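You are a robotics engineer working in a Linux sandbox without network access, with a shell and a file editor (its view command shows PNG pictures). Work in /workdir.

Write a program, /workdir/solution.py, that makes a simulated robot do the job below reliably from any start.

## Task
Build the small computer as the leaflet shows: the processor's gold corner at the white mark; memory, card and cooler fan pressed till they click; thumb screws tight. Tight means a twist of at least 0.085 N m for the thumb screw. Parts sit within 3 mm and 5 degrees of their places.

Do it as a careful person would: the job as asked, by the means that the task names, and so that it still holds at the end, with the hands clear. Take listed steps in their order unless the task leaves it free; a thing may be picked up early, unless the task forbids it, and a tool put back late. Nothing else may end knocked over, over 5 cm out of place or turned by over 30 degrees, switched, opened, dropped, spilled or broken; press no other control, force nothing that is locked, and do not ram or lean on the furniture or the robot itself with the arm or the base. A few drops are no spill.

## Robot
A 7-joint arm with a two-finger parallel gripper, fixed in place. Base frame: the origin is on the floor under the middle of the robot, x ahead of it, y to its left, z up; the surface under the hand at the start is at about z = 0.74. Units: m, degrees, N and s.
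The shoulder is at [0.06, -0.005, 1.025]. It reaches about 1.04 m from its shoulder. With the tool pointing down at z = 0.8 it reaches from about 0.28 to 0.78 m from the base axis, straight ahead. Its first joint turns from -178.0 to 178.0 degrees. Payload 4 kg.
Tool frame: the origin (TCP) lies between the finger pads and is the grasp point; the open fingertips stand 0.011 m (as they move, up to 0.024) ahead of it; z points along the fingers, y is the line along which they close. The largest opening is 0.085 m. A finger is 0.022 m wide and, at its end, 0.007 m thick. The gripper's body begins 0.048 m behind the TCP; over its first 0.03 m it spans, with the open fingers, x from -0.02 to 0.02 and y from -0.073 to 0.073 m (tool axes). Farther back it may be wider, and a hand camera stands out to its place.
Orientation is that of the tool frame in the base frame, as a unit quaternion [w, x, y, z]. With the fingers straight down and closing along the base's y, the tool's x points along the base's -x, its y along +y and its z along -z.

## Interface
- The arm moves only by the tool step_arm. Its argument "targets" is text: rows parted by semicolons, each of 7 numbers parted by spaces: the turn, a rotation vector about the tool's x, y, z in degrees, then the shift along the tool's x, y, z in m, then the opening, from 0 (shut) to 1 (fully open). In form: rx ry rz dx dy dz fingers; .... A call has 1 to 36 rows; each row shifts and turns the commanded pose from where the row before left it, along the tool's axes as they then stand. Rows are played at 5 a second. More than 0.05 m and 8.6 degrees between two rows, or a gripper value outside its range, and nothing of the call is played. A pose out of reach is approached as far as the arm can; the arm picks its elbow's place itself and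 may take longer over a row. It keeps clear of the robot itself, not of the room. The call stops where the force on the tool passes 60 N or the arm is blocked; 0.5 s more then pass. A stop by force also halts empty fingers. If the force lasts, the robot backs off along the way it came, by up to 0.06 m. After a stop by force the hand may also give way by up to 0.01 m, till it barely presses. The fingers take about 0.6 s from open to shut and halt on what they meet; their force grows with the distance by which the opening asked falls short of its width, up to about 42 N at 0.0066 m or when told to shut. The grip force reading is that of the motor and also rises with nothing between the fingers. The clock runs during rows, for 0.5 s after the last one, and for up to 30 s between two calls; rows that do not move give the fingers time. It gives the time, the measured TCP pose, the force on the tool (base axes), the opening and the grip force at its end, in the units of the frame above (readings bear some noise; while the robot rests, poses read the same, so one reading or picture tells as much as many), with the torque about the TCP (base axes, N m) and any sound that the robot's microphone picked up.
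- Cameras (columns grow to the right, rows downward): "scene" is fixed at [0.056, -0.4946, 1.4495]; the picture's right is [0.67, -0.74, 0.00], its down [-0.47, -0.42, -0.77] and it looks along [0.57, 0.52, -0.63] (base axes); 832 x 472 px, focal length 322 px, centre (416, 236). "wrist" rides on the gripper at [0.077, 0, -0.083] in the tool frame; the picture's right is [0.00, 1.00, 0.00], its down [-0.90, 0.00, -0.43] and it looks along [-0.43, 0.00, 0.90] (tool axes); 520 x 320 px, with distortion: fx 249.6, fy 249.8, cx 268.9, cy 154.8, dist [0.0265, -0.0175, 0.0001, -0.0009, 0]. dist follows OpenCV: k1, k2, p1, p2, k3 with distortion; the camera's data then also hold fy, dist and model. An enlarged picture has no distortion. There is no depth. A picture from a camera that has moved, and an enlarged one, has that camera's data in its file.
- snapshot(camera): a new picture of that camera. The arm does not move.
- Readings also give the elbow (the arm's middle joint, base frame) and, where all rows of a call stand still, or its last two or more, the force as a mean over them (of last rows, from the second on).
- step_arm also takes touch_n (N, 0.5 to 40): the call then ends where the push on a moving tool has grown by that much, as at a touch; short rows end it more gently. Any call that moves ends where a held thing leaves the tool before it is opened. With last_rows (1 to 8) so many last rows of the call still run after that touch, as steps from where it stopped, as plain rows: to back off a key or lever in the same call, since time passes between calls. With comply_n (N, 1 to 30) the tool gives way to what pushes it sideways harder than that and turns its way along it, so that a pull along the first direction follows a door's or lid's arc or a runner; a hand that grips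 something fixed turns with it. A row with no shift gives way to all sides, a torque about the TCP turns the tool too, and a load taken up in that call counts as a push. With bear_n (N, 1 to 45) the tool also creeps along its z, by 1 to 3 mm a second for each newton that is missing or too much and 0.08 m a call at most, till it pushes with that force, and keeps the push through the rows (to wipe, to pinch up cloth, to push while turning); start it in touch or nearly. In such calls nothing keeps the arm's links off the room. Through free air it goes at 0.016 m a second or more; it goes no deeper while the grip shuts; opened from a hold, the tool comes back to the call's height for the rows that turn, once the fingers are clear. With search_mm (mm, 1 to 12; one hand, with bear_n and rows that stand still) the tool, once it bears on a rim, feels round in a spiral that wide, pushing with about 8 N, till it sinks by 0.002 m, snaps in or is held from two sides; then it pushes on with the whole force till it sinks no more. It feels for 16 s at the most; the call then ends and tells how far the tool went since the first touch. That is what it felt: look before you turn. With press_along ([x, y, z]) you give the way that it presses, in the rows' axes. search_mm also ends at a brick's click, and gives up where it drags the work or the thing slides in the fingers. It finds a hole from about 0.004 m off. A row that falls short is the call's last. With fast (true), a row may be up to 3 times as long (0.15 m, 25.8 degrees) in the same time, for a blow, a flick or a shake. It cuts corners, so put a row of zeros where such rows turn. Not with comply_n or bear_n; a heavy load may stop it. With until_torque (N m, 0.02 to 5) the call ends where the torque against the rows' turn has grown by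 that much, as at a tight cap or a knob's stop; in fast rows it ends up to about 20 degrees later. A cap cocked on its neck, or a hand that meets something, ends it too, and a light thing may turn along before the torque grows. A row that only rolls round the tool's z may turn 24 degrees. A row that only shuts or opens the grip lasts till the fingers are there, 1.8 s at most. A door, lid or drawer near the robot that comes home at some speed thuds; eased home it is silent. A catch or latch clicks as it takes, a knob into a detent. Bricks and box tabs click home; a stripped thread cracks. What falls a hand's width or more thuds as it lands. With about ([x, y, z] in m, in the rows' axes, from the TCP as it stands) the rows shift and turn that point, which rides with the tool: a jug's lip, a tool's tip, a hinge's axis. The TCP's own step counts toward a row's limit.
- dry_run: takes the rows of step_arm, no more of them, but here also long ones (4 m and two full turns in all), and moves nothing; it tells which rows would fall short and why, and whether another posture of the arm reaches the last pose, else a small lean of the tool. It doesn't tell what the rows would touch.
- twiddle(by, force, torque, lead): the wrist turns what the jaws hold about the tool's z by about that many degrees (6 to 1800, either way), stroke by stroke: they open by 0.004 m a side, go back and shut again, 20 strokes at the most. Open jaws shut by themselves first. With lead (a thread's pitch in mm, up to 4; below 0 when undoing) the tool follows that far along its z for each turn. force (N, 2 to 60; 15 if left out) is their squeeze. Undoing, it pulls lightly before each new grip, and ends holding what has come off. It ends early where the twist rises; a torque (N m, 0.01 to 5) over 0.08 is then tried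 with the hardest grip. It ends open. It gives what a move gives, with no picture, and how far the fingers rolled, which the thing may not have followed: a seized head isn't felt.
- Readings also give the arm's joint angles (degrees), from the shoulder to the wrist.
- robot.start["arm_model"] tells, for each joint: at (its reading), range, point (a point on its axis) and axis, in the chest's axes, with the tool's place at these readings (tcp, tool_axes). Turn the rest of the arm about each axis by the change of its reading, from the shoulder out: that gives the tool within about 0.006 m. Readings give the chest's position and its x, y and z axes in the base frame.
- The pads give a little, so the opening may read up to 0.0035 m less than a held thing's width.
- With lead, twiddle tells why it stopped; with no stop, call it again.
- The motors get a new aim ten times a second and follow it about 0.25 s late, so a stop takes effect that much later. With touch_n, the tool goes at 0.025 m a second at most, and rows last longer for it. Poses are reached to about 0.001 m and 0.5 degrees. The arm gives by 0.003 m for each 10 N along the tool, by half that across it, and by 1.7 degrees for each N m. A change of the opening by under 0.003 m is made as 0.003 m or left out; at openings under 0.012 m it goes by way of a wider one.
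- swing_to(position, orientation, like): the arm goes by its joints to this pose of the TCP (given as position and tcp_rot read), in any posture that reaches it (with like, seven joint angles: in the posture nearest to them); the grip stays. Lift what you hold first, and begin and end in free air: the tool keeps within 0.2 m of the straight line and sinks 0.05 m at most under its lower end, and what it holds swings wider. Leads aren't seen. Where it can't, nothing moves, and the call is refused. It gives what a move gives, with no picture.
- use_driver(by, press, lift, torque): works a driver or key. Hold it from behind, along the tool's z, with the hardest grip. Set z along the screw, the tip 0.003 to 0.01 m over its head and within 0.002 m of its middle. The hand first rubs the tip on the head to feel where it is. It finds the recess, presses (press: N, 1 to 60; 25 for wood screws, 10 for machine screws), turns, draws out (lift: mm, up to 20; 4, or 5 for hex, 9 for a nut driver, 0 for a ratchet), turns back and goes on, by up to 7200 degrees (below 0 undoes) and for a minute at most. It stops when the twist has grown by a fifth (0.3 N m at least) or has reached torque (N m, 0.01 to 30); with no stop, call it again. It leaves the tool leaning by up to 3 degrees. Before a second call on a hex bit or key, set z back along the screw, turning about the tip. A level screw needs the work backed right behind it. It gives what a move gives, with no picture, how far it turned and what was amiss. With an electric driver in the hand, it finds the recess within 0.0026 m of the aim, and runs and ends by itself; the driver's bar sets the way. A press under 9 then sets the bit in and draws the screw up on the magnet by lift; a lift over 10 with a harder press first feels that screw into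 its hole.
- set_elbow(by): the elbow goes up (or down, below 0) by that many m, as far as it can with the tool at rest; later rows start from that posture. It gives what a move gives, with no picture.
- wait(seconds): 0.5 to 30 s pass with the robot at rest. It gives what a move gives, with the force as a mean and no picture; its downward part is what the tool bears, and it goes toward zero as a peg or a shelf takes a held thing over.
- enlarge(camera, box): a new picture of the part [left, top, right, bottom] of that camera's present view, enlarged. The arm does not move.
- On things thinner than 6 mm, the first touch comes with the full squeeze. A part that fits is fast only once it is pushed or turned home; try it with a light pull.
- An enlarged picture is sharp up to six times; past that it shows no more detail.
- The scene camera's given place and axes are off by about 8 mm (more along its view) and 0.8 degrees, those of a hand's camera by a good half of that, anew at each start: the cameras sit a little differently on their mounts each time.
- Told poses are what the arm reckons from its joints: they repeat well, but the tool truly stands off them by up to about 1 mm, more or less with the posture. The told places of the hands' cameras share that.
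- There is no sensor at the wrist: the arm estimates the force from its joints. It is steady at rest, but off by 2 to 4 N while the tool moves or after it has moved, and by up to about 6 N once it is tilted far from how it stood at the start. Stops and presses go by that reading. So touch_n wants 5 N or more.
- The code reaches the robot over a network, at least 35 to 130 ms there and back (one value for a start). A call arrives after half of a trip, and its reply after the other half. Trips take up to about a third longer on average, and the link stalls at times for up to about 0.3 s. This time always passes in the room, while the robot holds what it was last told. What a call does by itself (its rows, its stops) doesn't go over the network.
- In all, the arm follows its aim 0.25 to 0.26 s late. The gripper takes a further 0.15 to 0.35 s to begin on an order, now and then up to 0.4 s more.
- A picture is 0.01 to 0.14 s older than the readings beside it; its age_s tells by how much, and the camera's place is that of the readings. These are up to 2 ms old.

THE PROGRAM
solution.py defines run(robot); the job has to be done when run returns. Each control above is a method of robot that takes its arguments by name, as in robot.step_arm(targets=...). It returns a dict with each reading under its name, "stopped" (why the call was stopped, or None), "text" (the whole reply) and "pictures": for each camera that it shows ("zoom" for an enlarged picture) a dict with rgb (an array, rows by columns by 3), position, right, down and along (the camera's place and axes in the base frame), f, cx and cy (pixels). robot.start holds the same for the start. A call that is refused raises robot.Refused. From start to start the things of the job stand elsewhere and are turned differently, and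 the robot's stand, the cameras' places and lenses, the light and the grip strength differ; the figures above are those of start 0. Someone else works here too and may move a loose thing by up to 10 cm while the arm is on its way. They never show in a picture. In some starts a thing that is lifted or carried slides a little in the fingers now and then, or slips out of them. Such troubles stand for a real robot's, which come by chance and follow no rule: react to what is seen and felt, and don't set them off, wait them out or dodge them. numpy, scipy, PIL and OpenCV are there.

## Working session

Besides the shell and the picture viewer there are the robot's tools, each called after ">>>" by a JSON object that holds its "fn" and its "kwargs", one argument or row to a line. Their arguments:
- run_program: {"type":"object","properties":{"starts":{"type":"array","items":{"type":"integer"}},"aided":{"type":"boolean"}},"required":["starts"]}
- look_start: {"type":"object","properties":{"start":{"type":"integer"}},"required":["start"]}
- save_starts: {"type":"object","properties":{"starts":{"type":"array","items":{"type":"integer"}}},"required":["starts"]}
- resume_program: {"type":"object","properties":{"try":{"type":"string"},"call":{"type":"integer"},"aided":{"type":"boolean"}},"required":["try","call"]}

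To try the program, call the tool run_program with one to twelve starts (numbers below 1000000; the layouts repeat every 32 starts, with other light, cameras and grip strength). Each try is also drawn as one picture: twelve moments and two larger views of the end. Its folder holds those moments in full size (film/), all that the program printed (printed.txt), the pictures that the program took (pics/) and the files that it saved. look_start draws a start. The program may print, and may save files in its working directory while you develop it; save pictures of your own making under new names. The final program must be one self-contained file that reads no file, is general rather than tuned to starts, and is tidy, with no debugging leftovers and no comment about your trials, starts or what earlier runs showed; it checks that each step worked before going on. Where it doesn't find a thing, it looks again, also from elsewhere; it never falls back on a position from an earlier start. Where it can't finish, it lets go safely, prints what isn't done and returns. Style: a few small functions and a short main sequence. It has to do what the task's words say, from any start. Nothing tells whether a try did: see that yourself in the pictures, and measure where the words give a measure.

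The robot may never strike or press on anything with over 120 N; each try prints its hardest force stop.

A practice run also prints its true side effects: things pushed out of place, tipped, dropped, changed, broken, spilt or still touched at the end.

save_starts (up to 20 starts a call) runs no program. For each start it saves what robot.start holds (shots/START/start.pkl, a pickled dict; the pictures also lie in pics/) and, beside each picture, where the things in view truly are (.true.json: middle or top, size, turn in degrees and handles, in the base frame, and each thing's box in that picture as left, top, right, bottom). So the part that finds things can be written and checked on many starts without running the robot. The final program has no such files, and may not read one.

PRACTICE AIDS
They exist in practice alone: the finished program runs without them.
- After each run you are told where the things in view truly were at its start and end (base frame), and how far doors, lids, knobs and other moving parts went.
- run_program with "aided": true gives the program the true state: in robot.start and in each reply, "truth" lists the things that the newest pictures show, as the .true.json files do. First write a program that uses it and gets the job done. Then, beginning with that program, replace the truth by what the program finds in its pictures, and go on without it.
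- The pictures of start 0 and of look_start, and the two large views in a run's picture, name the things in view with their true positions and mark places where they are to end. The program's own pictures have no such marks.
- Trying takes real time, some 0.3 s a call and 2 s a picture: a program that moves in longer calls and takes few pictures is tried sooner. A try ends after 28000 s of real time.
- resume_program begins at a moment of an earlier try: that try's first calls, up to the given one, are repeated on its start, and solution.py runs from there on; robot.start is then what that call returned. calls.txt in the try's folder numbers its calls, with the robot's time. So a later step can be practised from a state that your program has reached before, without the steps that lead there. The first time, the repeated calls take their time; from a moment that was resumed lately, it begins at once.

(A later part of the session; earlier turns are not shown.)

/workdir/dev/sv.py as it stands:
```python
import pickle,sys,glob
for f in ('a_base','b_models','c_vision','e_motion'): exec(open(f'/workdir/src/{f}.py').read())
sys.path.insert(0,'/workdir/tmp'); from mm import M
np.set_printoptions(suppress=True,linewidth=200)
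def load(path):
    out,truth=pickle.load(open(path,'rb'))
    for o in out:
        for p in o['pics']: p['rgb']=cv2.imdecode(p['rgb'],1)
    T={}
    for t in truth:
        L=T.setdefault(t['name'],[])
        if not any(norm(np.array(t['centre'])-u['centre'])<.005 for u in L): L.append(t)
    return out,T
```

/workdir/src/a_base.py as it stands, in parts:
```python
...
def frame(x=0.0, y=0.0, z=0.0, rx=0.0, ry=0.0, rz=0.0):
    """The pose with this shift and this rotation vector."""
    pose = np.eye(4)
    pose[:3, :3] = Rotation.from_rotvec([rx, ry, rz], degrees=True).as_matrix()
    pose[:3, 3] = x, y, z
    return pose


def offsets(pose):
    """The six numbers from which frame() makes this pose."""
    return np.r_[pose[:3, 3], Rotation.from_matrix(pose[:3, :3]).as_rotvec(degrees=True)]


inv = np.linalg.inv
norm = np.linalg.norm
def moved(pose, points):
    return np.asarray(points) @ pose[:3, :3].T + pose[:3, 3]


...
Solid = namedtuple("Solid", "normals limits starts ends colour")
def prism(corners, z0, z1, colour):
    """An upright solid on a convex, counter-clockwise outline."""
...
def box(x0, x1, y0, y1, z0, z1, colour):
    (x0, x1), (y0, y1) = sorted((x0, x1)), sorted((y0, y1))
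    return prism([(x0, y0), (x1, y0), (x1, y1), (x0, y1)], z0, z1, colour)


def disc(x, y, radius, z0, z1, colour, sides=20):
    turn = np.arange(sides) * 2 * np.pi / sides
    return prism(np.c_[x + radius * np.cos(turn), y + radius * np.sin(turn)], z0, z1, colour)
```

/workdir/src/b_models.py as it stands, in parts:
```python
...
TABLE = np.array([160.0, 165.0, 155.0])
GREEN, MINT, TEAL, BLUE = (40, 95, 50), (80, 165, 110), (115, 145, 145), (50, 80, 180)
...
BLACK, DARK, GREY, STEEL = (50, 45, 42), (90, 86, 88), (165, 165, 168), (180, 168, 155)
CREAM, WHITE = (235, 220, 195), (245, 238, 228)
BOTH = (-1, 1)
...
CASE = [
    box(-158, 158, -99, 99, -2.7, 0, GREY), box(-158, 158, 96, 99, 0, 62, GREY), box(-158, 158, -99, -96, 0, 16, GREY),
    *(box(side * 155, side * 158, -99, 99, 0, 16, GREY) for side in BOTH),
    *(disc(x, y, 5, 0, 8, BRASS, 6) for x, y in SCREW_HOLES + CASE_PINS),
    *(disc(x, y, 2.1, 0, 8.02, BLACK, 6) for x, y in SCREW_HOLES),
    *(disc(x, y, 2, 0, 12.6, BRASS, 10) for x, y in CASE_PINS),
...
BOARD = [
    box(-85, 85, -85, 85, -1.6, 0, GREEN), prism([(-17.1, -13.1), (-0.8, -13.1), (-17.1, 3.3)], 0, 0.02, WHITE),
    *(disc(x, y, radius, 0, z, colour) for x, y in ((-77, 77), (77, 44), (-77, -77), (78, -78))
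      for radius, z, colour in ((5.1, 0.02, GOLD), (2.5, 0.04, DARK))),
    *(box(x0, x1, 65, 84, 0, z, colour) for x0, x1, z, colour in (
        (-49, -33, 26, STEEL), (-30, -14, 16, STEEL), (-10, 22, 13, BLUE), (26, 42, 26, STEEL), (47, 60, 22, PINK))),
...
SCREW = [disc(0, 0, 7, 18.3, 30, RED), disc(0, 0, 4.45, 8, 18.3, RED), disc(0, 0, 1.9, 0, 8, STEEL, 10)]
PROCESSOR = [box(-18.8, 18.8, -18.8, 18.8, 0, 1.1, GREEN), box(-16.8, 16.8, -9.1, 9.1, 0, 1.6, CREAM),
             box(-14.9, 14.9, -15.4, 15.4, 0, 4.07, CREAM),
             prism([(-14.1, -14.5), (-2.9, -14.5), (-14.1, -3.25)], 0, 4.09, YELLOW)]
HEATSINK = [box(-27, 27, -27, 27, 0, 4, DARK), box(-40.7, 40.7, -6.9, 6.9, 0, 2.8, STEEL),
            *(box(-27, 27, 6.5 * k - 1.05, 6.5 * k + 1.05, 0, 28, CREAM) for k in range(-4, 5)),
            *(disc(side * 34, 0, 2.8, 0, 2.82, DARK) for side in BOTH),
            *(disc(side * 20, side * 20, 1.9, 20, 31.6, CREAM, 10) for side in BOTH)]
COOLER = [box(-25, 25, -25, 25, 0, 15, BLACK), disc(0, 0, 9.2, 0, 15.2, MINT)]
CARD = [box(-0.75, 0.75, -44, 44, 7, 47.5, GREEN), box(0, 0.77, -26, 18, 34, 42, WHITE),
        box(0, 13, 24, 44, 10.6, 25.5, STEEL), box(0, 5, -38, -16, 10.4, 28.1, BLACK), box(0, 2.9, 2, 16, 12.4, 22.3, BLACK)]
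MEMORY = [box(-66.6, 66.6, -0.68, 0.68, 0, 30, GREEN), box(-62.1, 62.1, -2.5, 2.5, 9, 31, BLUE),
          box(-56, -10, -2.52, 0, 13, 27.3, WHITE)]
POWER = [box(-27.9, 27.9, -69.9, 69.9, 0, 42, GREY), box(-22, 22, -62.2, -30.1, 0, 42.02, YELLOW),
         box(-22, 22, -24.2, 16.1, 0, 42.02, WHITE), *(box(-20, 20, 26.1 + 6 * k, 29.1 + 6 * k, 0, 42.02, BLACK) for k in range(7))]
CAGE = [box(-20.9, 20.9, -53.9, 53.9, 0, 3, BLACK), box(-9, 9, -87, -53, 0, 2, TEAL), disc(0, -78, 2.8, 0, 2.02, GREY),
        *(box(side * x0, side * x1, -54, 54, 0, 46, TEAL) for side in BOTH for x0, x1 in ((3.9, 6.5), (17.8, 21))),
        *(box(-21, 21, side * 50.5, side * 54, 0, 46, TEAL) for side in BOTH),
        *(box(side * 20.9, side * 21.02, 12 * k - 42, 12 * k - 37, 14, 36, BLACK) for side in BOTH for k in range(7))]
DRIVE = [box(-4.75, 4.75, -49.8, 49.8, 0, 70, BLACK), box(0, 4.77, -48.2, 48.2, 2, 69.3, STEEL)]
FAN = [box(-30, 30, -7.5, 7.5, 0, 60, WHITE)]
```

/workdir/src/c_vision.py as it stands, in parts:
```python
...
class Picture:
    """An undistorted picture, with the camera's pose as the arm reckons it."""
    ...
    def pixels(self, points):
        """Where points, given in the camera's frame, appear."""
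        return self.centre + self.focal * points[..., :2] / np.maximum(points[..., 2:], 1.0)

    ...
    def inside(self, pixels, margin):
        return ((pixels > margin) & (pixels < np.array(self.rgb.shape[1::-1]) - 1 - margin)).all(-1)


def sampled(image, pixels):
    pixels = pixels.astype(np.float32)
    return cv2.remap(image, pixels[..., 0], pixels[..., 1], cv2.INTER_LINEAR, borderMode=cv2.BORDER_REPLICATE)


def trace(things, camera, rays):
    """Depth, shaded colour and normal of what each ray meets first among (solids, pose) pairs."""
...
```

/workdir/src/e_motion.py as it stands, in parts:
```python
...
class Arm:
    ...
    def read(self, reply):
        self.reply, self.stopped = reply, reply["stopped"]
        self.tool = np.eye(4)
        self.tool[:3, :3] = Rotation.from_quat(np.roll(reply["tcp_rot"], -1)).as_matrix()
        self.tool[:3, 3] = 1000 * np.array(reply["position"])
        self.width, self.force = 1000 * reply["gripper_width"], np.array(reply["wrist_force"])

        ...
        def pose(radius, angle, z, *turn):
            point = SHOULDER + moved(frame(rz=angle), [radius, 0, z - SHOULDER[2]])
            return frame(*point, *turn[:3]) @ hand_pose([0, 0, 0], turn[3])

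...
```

View /workdir/tmp/m.png

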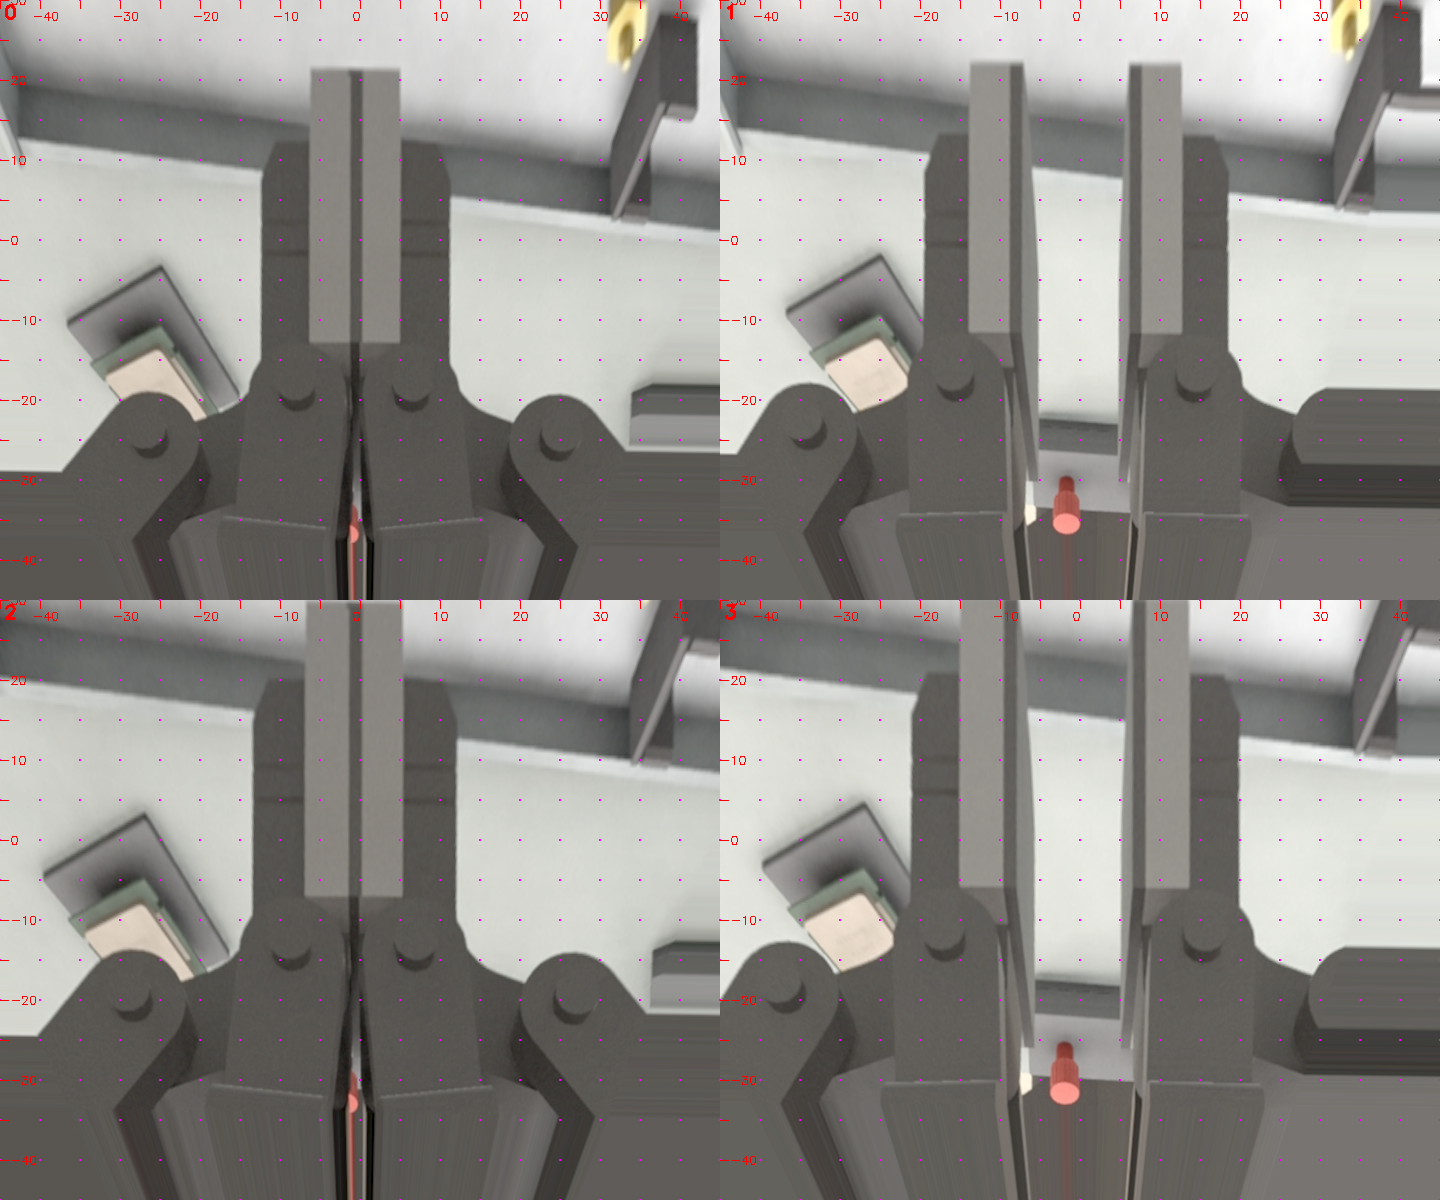

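```bash
cd /workdir && cat > tmp/a2.py <<'E'
exec(open('/workdir/dev/sv.py').read())
ims=[]
for s in range(10):
    out,T=load(f'runs/010_start{s}/survey.pkl')
    C=frame(60,0,740,rz=-45 if s else -90)
    X,Y=np.meshgrid(np.arange(-750,850,3.),np.arange(1050,0,-3.)); P=moved(C,np.stack([X,Y,0*X],-1))
    best=np.full(X.shape,9.);im=np.zeros(X.shape+(3,))
    for o in out:
        p=Picture(o['pics'][0],np.eye(4)); uv=p.pixels(moved(inv(p.pose),P)); d=norm((uv-[260,110])/[300,200],axis=-1)+9*~p.inside(uv,1)+3*(uv[...,1]>190)
        m=d<best; best[m]=d[m]; im[m]=sampled(p.rgb,uv)[m]
    im=im[...,::-1].astype(np.uint8).copy(); ims.append(im)
    print(s,[(n[:12],moved(inv(C),1000*np.array(t['centre'])).round().tolist(),t['yaw']) for n in T if 'leaf' in n or 'case' in n and 'fan' not in n for t in T[n]])
print(T.keys())
M(ims,w=533,h=350,c=3)
E
python tmp/a2.py
```

```text
0 [('small comput', [-57.0, 459.0, 35.0], -90.0), ('leaflet', [-101.0, 778.0, 133.0], -99.0)]
1 [('leaflet', [40.0, 752.0, 133.0], -46.0)]
2 [('leaflet', [44.0, 841.0, 133.0], -34.0)]
3 [('leaflet', [-16.0, 859.0, 133.0], -47.0)]
4 [('small comput', [51.0, 577.0, 35.0], -45.0)]
5 [('leaflet', [8.0, 848.0, 133.0], -48.0)]
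6 [('leaflet', [56.0, 841.0, 133.0], -31.0)]
7 [('leaflet', [36.0, 837.0, 133.0], -39.0)]
8 [('small comput', [51.0, 577.0, 35.0], -45.0)]
9 [('small comput', [-49.0, 576.0, 35.0], -45.0), ('leaflet', [-166.0, 873.0, 133.0], -50.0)]
dict_keys(['small mainboard', 'new processor', 'small heatsink', 'slim power unit', 'twin drive cage', 'small hard drive', 'white case fan', 'thumb screw', 'cooler fan', 'blue memory module', 'network card', 'processor rest', 'screw stand', 'card stand', 'red data lead', 'drive stand', 'small computer case', 'leaflet'])
```

View /workdir/tmp/m.png

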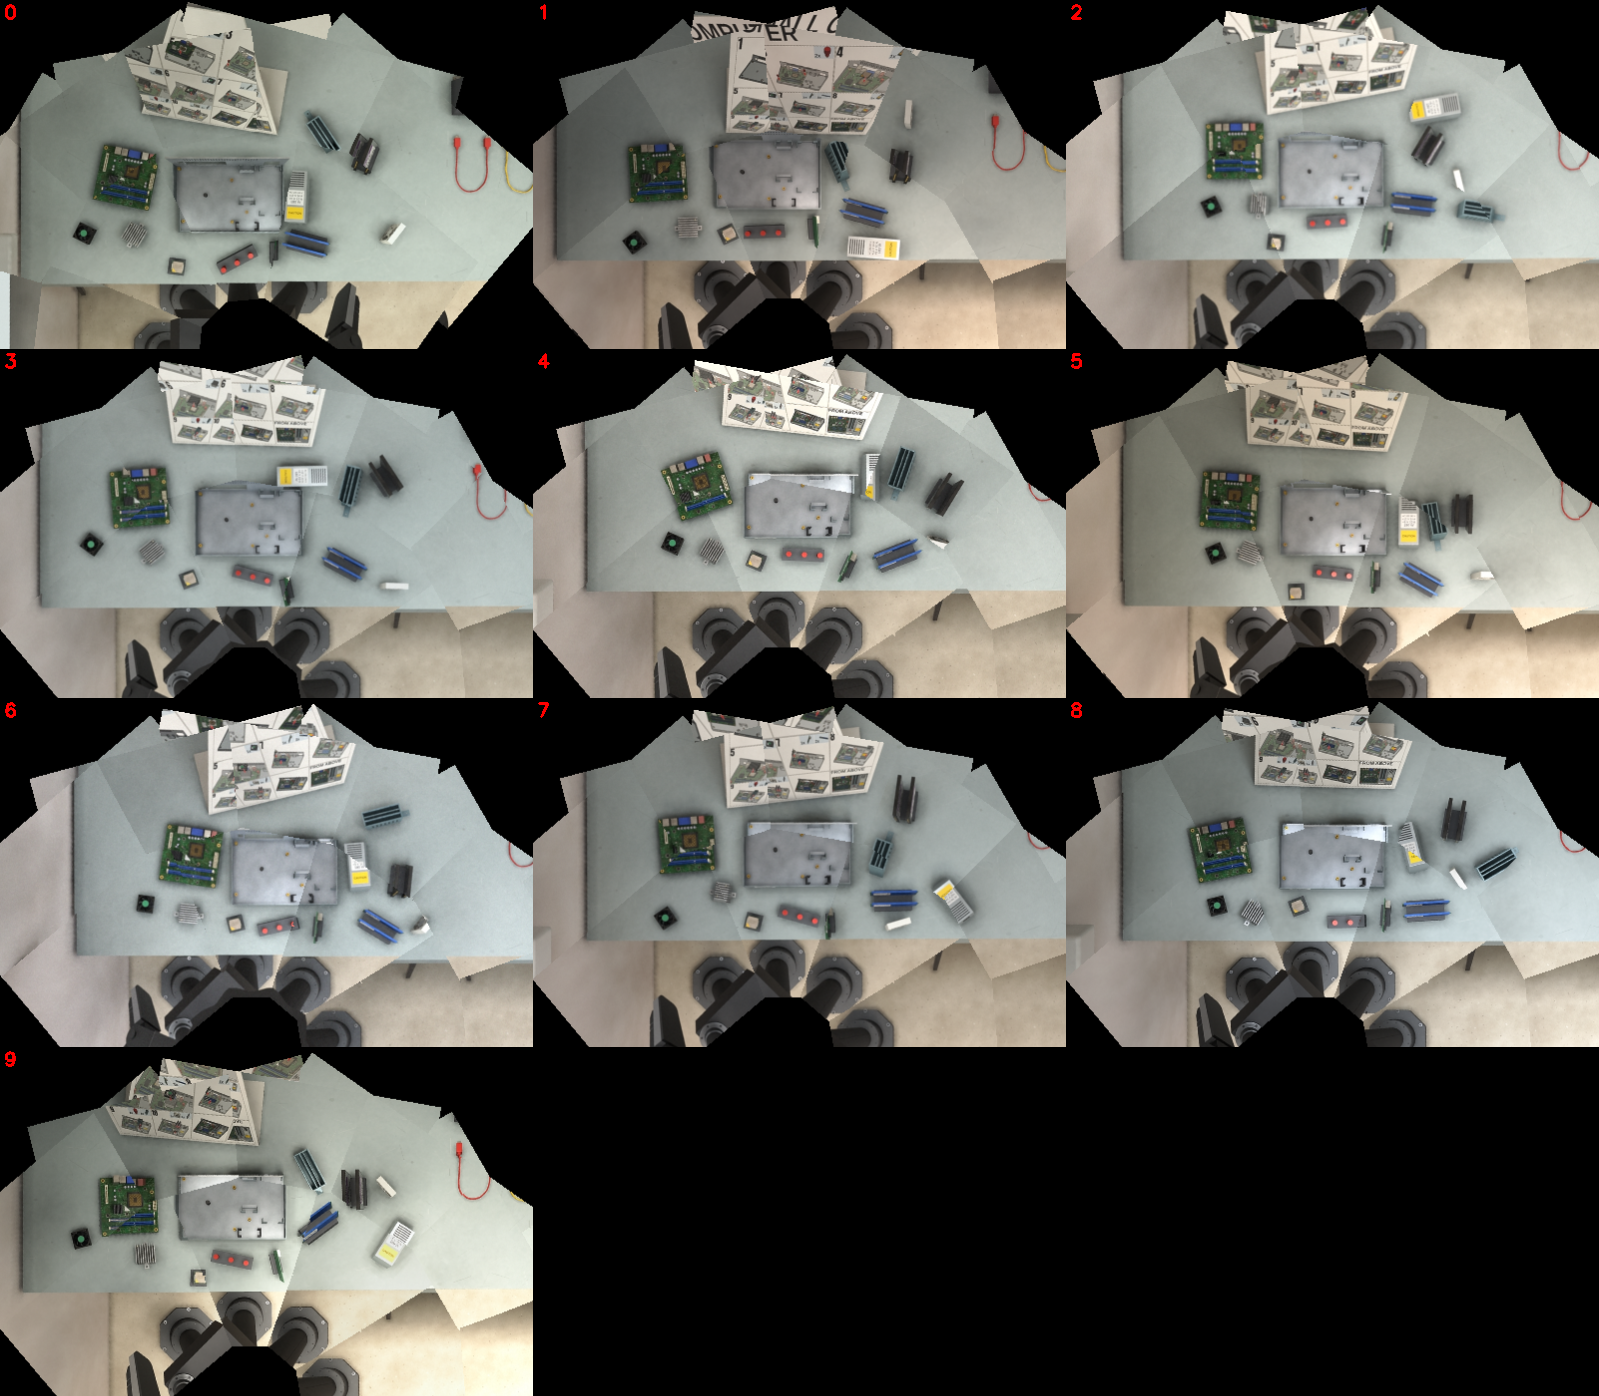

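```bash
cd /workdir
cat > tmp/a3.py <<'E'
exec(open('/workdir/dev/sv.py').read())
out,T=load('runs/010_start1/survey.pkl'); t=T['leaflet'][0]; print(t); L=frame(*1000*np.array(t['centre'][:2]),740,rz=t['yaw'])
ims=[]
for k in (5,7,9):
    p=Picture(out[k]['pics'][0],np.eye(4)); im=cv2.resize(p.rgb[...,::-1].astype(np.uint8),None,fx=1.25,fy=1.25)
    s=box(-210,210,-96.5,96.5,0,265,WHITE)
    for a,b in zip(s.starts,s.ends):
        q=(p.pixels(moved(inv(p.pose)@L,[a,b]))*1.25).clip(-9999,9999).astype(int); cv2.line(im,tuple(map(int,q[0])),tuple(map(int,q[1])),(0,0,255),1)
    ims.append(im)
sc=cv2.imread('runs/010_start0/pics/000_scene.png')
M(ims+[40,42,43,44,sc[90:250,330:500],cv2.imread('shots/15/pics/000_scene.png')[60:330,150:450]],w=650,h=400,c=3)
E
python tmp/a3.py
```

```text
{'name': 'leaflet', 'centre': [0.62, 0.504, 0.873], 'size': [0.42, 0.193, 0.265], 'yaw': -46.0, 'tilt': 0, 'foot_top_z': [0.74, 1.005]}
```

View /workdir/tmp/m.png

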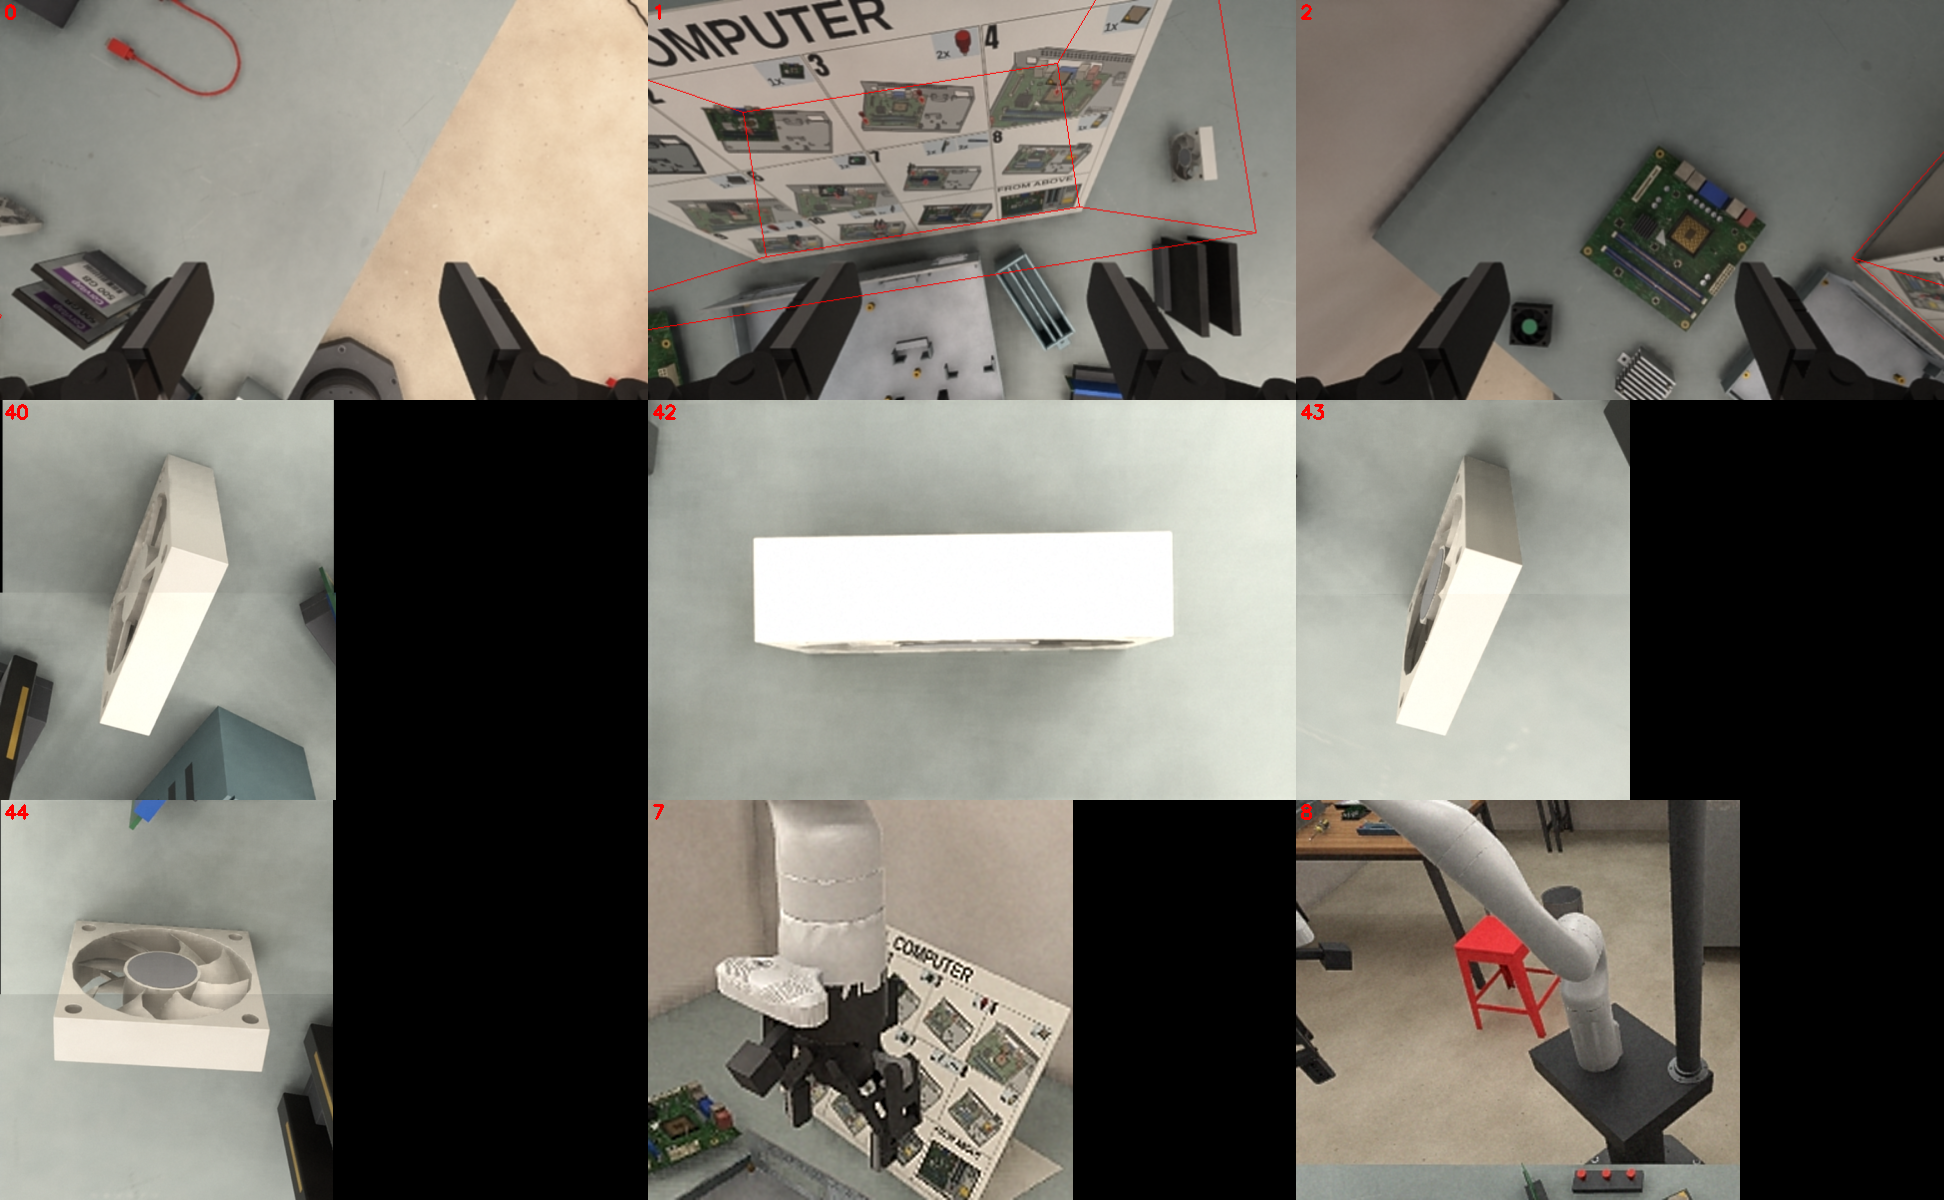

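```bash
cd /workdir && python - <<'E'
s=open('src/a_base.py').read()
s=s.rstrip()+'''


def placed(solids, pose):
    """The solids, carried to the pose."""
    return [Solid(normals, solid.limits + normals @ pose[:3, 3], moved(pose, solid.starts), moved(pose, solid.ends),
                  solid.colour) for solid in solids for normals in [solid.normals @ pose[:3, :3].T]]


def corners(solids):
    return np.concatenate([solid.starts for solid in solids])


'''
open('src/a_base.py','w').write(s)
s=open('src/b_models.py').read()
s=s[:s.index('CARD = [')]+'''CARD = [box(-0.75, 0.75, -44, 44, 8, 48, GREEN), box(0, 0.77, -26, 18, 35, 43, WHITE),
        box(0, 13, 24, 44, 11.6, 26.5, STEEL), box(0, 5, -38, -16, 11.4, 29.1, BLACK), box(0, 2.9, 2, 16, 13.4, 23.3, BLACK)]
'''+s[s.index('MEMORY = ['):s.index('FAN = [')]+'''FAN = [box(-30, 30, -7.5, 7.5, 0, 60, WHITE), *placed([disc(0, 30, 10, 0, 7.7, GREY)], frame(rx=90))]
LEAFLET = placed([box(-210, 210, 0, 3, 0, 297, WHITE)], frame(y=-96, z=2, rx=-27.5))

Lot = namedtuple("Lot", "solids seats stand")
LOTS = {
    "mainboard": Lot(BOARD, [frame(z=15.6)], []),
    "power unit": Lot(POWER, [frame()], []),
    "memory": Lot(MEMORY, [frame(y=y, z=5) for y in (-16, 16)], [box(-55, 55, -30, 30, 0, 13, DARK)]),
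    "thumb screw": Lot(SCREW, [frame(x=x, z=8) for x in (-42, 0, 42)], [box(-60, 60, -18, 18, 0, 16, DARK)]),
    "cooler fan": Lot(COOLER, [frame()], []),
    "processor": Lot(PROCESSOR, [frame(z=14)], [box(-25, 25, -25, 25, 0, 3.2, DARK)]),
    "cage": Lot(CAGE, [frame()], []),
    "drive": Lot(DRIVE, [frame(x=x, z=5) for x in (-17, 17)], [box(-31, 31, -40, 40, 0, 23, DARK)]),
    "card": Lot(CARD, [frame(z=5)], [box(-14, 14, -24, 36, 0, 12, DARK)]),
    "heatsink": Lot(HEATSINK, [frame()], []),
    "case fan": Lot(FAN, [frame()], [])}


def fingertip(width):
    """How far ahead of the TCP the fingers end at this opening."""
    return 11 + np.sqrt(57.15 ** 2 - (width / 2 - 5) ** 2) - 43.15


def pads(width):
    tip = fingertip(width)
    return [box(-11, 11, side * width / 2, side * (width / 2 + 6.5), tip - 37.5, tip, DARK) for side in BOTH]


def hand(width):
    """The fingers, the gripper and its cameras in the tool's frame."""
    y, z, across = width / 2, fingertip(width), frame(0, 0, 0, *np.full(3, 120 / np.sqrt(3)))
    backing = [(y + 5, z - 53), (y + 32, z - 53), (y + 30, z - 45), (y + 13, z - 10), (y + 11, z - 5), (y + 5, z - 5)]
    links = [(5, -95), (64, -95), (max(y + 32.5, 64.5), -60), (y + 32, z - 47), (y + 15, z - 38), (y + 1, z - 38)]
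    finger = placed([prism(backing, -8, 8, BLACK), prism(links, -19, 19, BLACK)], across)
    return [*pads(width), *finger, *placed(finger, frame(rz=180)), disc(0, 0, 46, -330, -78, BLACK, 12)]


CAMERAS = [box(40, 103, -17, 17, -118, -75, BLACK), box(0, 82, -48, 48, -178, -135, WHITE)]


'''
open('src/b_models.py','w').write(s)
E
cat > src/d_detect.py <<'E'
# ---------------------------------------------------------------- finding things on the table

CELL = 3.0


def tone(rgb):
    """Colours in a scale where hue counts more than brightness."""
    logs = np.log(np.asarray(rgb, np.float32) + 20)
    return logs - 0.55 * logs.mean(-1, keepdims=True)


def likeness(tones, colour):
    return 1 / (1 + ((tones - tone(colour)) ** 2).sum(-1) / 0.22 ** 2)


def pixel_grid(low, high, count):
    return np.stack(np.meshgrid(*np.linspace(low, high, count).T), -1).reshape(-1, 2)


def top_samples(solids):
    """Points of a thing as seen from above, and of the table round it, in groups of one colour and height."""
    extent = corners(solids)[:, :2]
    spots = pixel_grid(extent.min(0) - 12, extent.max(0) + 12, 151)
    depth, colour, _ = trace([(solids, frame())], frame(z=1e5), np.c_[spots / 1e5, -np.ones(len(spots))])
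    kinds = np.c_[colour, np.where(np.isfinite(depth), np.round((1e5 - depth) / 8) * 8, 0)].round()
    kinds, group, sizes = np.unique(kinds, axis=0, return_inverse=True, return_counts=True)
    counts = np.round(150 * np.sqrt(sizes) / np.sqrt(sizes).sum()).astype(int)
    random = np.random.default_rng(0)
    return [(kind[:3], kind[3], random.choice(spots[group.ravel() == k], count))
            for k, (kind, count) in enumerate(zip(kinds, counts)) if count]


class Chart:
    """What several pictures show of a rectangle on the table."""

    def __init__(self, pictures, origin, size):
        self.origin, self.pictures, self.views = origin, pictures, []
        self.cells = np.stack(np.meshgrid(*(np.arange(0, side, CELL) for side in size), [0.0]), -1)[:, :, 0]
        for picture in pictures:
            rgb = cv2.GaussianBlur(picture.rgb, (0, 0), 0.8)
            tones = tone(rgb * TABLE / np.median(rgb[:len(rgb) * 3 // 5], (0, 1)))
            rays = picture.rays(pixel_grid([0, 0], rgb.shape[1::-1], 80))
            hidden = np.isfinite(trace(picture.blockers, picture.pose, rays)[0]).reshape(80, 80)
            clear = cv2.resize(cv2.erode(1 - hidden.astype(np.float32), None), rgb.shape[1::-1])
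            self.views.append((picture, tones, clear))

    def layer(self, colour, height):
        """How well the pictures agree that a surface of this colour lies at this height over each cell."""
        total, seen = 0.0, 0.05
        for picture, tones, clear in self.views:
            pixels = picture.pixels(moved(inv(picture.pose) @ self.origin, self.cells + [0, 0, height]))
            weight = sampled(clear, pixels) * picture.inside(pixels, 1)
            value = likeness(tones, colour) - (likeness(tones, TABLE) / 2 if (colour != TABLE).any() else 0)
            total, seen = total + weight * sampled(value, pixels), seen + weight
        return (total / seen).astype(np.float32)

    def candidates(self, solids, taken, count):
        """The likeliest poses of a thing, away from the (solids, pose) pairs already taken."""
        groups = top_samples(solids)
        radius = max(norm(spots, axis=1).max() for _, _, spots in groups)
        rim, (rows, columns) = int(radius / CELL) + 2, self.cells.shape[:2]
        free = ~np.isfinite(trace(taken, self.origin @ frame(z=1e5), (self.cells.reshape(-1, 3) - [0, 0, 1e5]) / 1e5)[0])
        layers = [np.pad(self.layer(colour, height) * (free.reshape(rows, columns) | (colour == TABLE).all()), rim)
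                  for colour, height, _ in groups]
        best, best_yaw = np.full((rows, columns), -np.inf, np.float32), np.zeros((rows, columns))
        for yaw in np.linspace(0, 360, int(max(radius, 40) * 0.9), endpoint=False):
            score = np.zeros((rows, columns), np.float32)
            for layer, (_, _, spots) in zip(layers, groups):
                for x, y in np.round(spots @ frame(rz=yaw)[:2, :2].T / CELL).astype(int) + rim:
                    score += layer[y:y + rows, x:x + columns]
            best_yaw[score > best], best = yaw, np.maximum(best, score)
        peaks = np.flatnonzero(best == cv2.dilate(best, np.ones((9, 9))))
        return [(self.origin @ frame(*self.cells.reshape(-1, 3)[k], rz=best_yaw.flat[k]),best.flat[k])
                for k in peaks[np.argsort(-best.flat[peaks])[:count]]]


E
cat >> dev/sv.py <<'E'
exec(open('/workdir/src/d_detect.py').read())
NAMES={'mainboard':'small mainboard','power unit':'slim power unit','memory':'blue memory module','thumb screw':'thumb screw','cooler fan':'cooler fan','processor':'new processor','cage':'twin drive cage','drive':'small hard drive','card':'network card','heatsink':'small heatsink','case fan':'white case fan'}
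def lot_truth(T,n):
    L=T[NAMES[n]]; c=1000*np.mean([t['centre'] for t in L],0)
    return frame(c[0],c[1],740,rz=L[0]['yaw'])@frame(*{'cage':(0,16.5),'card':(-6.6,0)}.get(n,(0,0)))
def lot_solids(n): 
    l=LOTS[n]; return l.stand+[s for seat in l.seats for s in placed(l.solids,seat)]
E
cat > tmp/a4.py <<'E'
exec(open('/workdir/dev/sv.py').read())
import time
for s in map(int,sys.argv[1:]):
    out,T=load(f'runs/010_start{s}/survey.pkl'); t0=time.time()
    P=[Picture(o['pics'][0],np.eye(4),[(hand(o['width']),o['tool'])]) for o in out[:9]]
    C=frame(60,0,740,rz=-45 if s else -90)
    ch=Chart(P,C@frame(-600,200),(1250,750)); res=[]; taken=[]
    c=ch.candidates(placed(CASE,frame(z=8)),[],3); res.append('case %s %s'%(offsets(inv(C)@c[0][0])[[0,1,5]].round(),[round(float(x[1])) for x in c])); taken.append((placed(CASE,frame(z=8)),c[0][0]))
    c=ch.candidates(LEAFLET,taken,3); res.append('leaf %s %s'%(offsets(inv(C)@c[0][0])[[0,1,5]].round(),[round(float(x[1])) for x in c])); taken.append((LEAFLET,c[0][0]))
    for n in LOTS:
        c=ch.candidates(lot_solids(n),taken,5); tr=lot_truth(T,n); e=[offsets(inv(tr)@x[0]) for x in c]; k=[i for i in range(5) if norm(e[i][:2])<20]
        res.append('%s#%s %s %s'%(n[:6],k[:1],e[k[0]][[0,1,5]].round() if k else '',[round(float(x[1])) for x in c[:2]])); taken.append((lot_solids(n),tr))
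    print(s,round(time.time()-t0),' | '.join(res))
E
(python tmp/a4.py 0 1 2 3 4 > tmp/o1 &  python tmp/a4.py 5 6 7 8 9 > tmp/o2; wait); cat tmp/o1 tmp/o2 | tr -s ' ' | sed 's/\.\([] ]\)/\1/g'
```

```text
0 85 case [414 650 -82] [74, 73, 72] | leaf [ -87 818 -165] [68, 66, 66] | mainbo#[0] [ 1 -7 2] [42, 27] | power #[0] [ 12 -3 -34] [55, 51] | memory#[0] [ 3 -2 179] [64, 62] | thumb #[0] [-7 2 3] [79, 64] | cooler#[0] [ 5 -8 -79] [79, 67] | proces#[0] [ 1 -7 -0] [67, 54] | cage#[] [59, 59] | drive#[] [71, 67] | card#[] [73, 72] | heatsi#[0] [-2 -4 87] [67, 66] | case f#[1] [ 1 6 -178] [98, 97]
1 73 case [-429 749 -171] [66, 66, 65] | leaf [ 24 821 179] [70, 69, 68] | mainbo#[0] [ 2 -4 0] [44, 27] | power #[4] [ 0 4 -3] [51, 51] | memory#[1] [-2 -3 2] [69, 62] | thumb #[0] [-1 -3 3] [91, 71] | cooler#[0] [-1 -5 -3] [85, 67] | proces#[0] [ 2 -7 180] [70, 53] | cage#[] [60, 59] | drive#[1] [ -3 -12 178] [72, 68] | card#[] [69, 69] | heatsi#[1] [ 1 1 -100] [70, 67] | case f#[] [95, 94]
2 62 case [528 449 -93] [69, 68, 68] | leaf [ 21 794 -169] [76, 75, 74] | mainbo#[0] [ 1 -5 0] [40, 24] | power #[0] [-1 -6 2] [52, 51] | memory#[2] [ 2 1 -180] [69, 64] | thumb #[0] [ -1 -0 180] [78, 67] | cooler#[0] [ -5 -3 -171] [90, 66] | proces#[0] [-0 -2 -1] [66, 53] | cage#[] [61, 59] | drive#[] [76, 68] | card#[0] [ -9 -0 -172] [73, 72] | heatsi#[0] [-10 13 19] [64, 64] | case f#[] [94, 93]
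3 66 case [519 446 -80] [72, 69, 69] | leaf [-24 815 179] [82, 81, 80] | mainbo#[0] [ 1 -1 -1] [41, 27] | power #[1] [ 3 1 -13] [52, 51] | memory#[] [66, 64] | thumb #[0] [ -3 5 -178] [85, 68] | cooler#[0] [ 7 -2 -94] [79, 65] | proces#[0] [ -4 1 176] [59, 55] | cage#[1] [-13 1 2] [65, 61] | drive#[] [73, 72] | card#[0] [ 3 10 23] [70, 70] | heatsi#[0] [-12 -7 93] [68, 68] | case f#[] [92, 92]
4 83 case [-363 548 117] [68, 68, 68] | leaf [ 15 794 177] [77, 76, 75] | mainbo#[0] [2 4 5] [37, 23] | power #[0] [-0 6 5] [53, 50] | memory#[4] [-4 4 2] [67, 65] | thumb #[0] [ -3 4 -180] [85, 72] | cooler#[] [67, 67] | proces#[0] [-3 2 -2] [64, 53] | cage#[] [65, 63] | drive#[3] [ -9 -12 -179] [79, 72] | card#[] [70, 69] | heatsi#[] [64, 64] | case f#[] [99, 98]
5 85 case [447 671 -41] [65, 65, 65] | leaf [ 12 809 177] [73, 73, 73] | mainbo#[0] [4 4 1] [38, 26] | power #[3] [ 2 -2 5] [55, 52] | memory#[1] [1 5 3] [60, 59] | thumb #[3] [ 3 9 -176] [63, 61] | cooler#[0] [-11 0 116] [77, 67] | proces#[0] [3 6 5] [64, 54] | cage#[] [59, 58] | drive#[] [77, 68] | card#[3] [9 1 2] [73, 70] | heatsi#[] [64, 63] | case f#[] [91, 91]
6 73 case [-306 506 111] [69, 68, 68] | leaf [ 18 788 -167] [74, 74, 71] | mainbo#[0] [-1 -2 2] [32, 29] | power #[0] [ 6 -4 -13] [53, 51] | memory#[] [64, 64] | thumb #[0] [ 2 5 -180] [77, 67] | cooler#[] [68, 63] | proces#[0] [ 6 3 -6] [68, 54] | cage#[] [66, 64] | drive#[] [76, 69] | card#[] [71, 70] | heatsi#[] [67, 67] | case f#[] [91, 91]
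7 68 case [534 524 -88] [68, 66, 66] | leaf [ 27 803 -174] [75, 75, 72] | mainbo#[0] [-6 3 -1] [44, 25] | power #[] [47, 47] | memory#[4] [-3 9 -1] [62, 62] | thumb #[0] [ -3 4 -177] [80, 67] | cooler#[0] [ 3 3 179] [84, 65] | proces#[0] [-4 3 -2] [69, 52] | cage#[] [67, 62] | drive#[3] [ -2 -9 179] [74, 68] | card#[0] [ 1 15 5] [71, 67] | heatsi#[0] [ 3 -14 -15] [66, 62] | case f#[] [92, 89]
8 62 case [-357 491 138] [67, 67, 65] | leaf [ 42 773 -176] [62, 61, 61] | mainbo#[0] [ 4 -1 1] [36, 27] | power #[0] [-0 -3 -0] [61, 51] | memory#[0] [-1 -1 1] [69, 60] | thumb #[0] [ 1 -0 -1] [70, 63] | cooler#[] [67, 66] | proces#[0] [ 0 0 -5] [61, 53] | cage#[] [62, 61] | drive#[0] [ -0 -12 176] [73, 72] | card#[] [70, 68] | heatsi#[0] [-4 -4 3] [67, 65] | case f#[1] [-11 2 -7] [94, 91]
9 77 case [369 794 165] [69, 68, 67] | leaf [-147 773 -179] [60, 59, 58] | mainbo#[0] [-1 -8 1] [46, 31] | power #[] [51, 50] | memory#[0] [-9 0 -1] [69, 60] | thumb #[0] [ -2 -10 179] [77, 63] | cooler#[0] [-3 -6 2] [78, 67] | proces#[0] [ -1 -10 -178] [59, 54] | cage#[] [60, 60] | drive#[0] [ -9 -11 -179] [70, 70] | card#[] [70, 69] | heatsi#[0] [-8 4 1] [68, 68] | case f#[] [93, 90]
```

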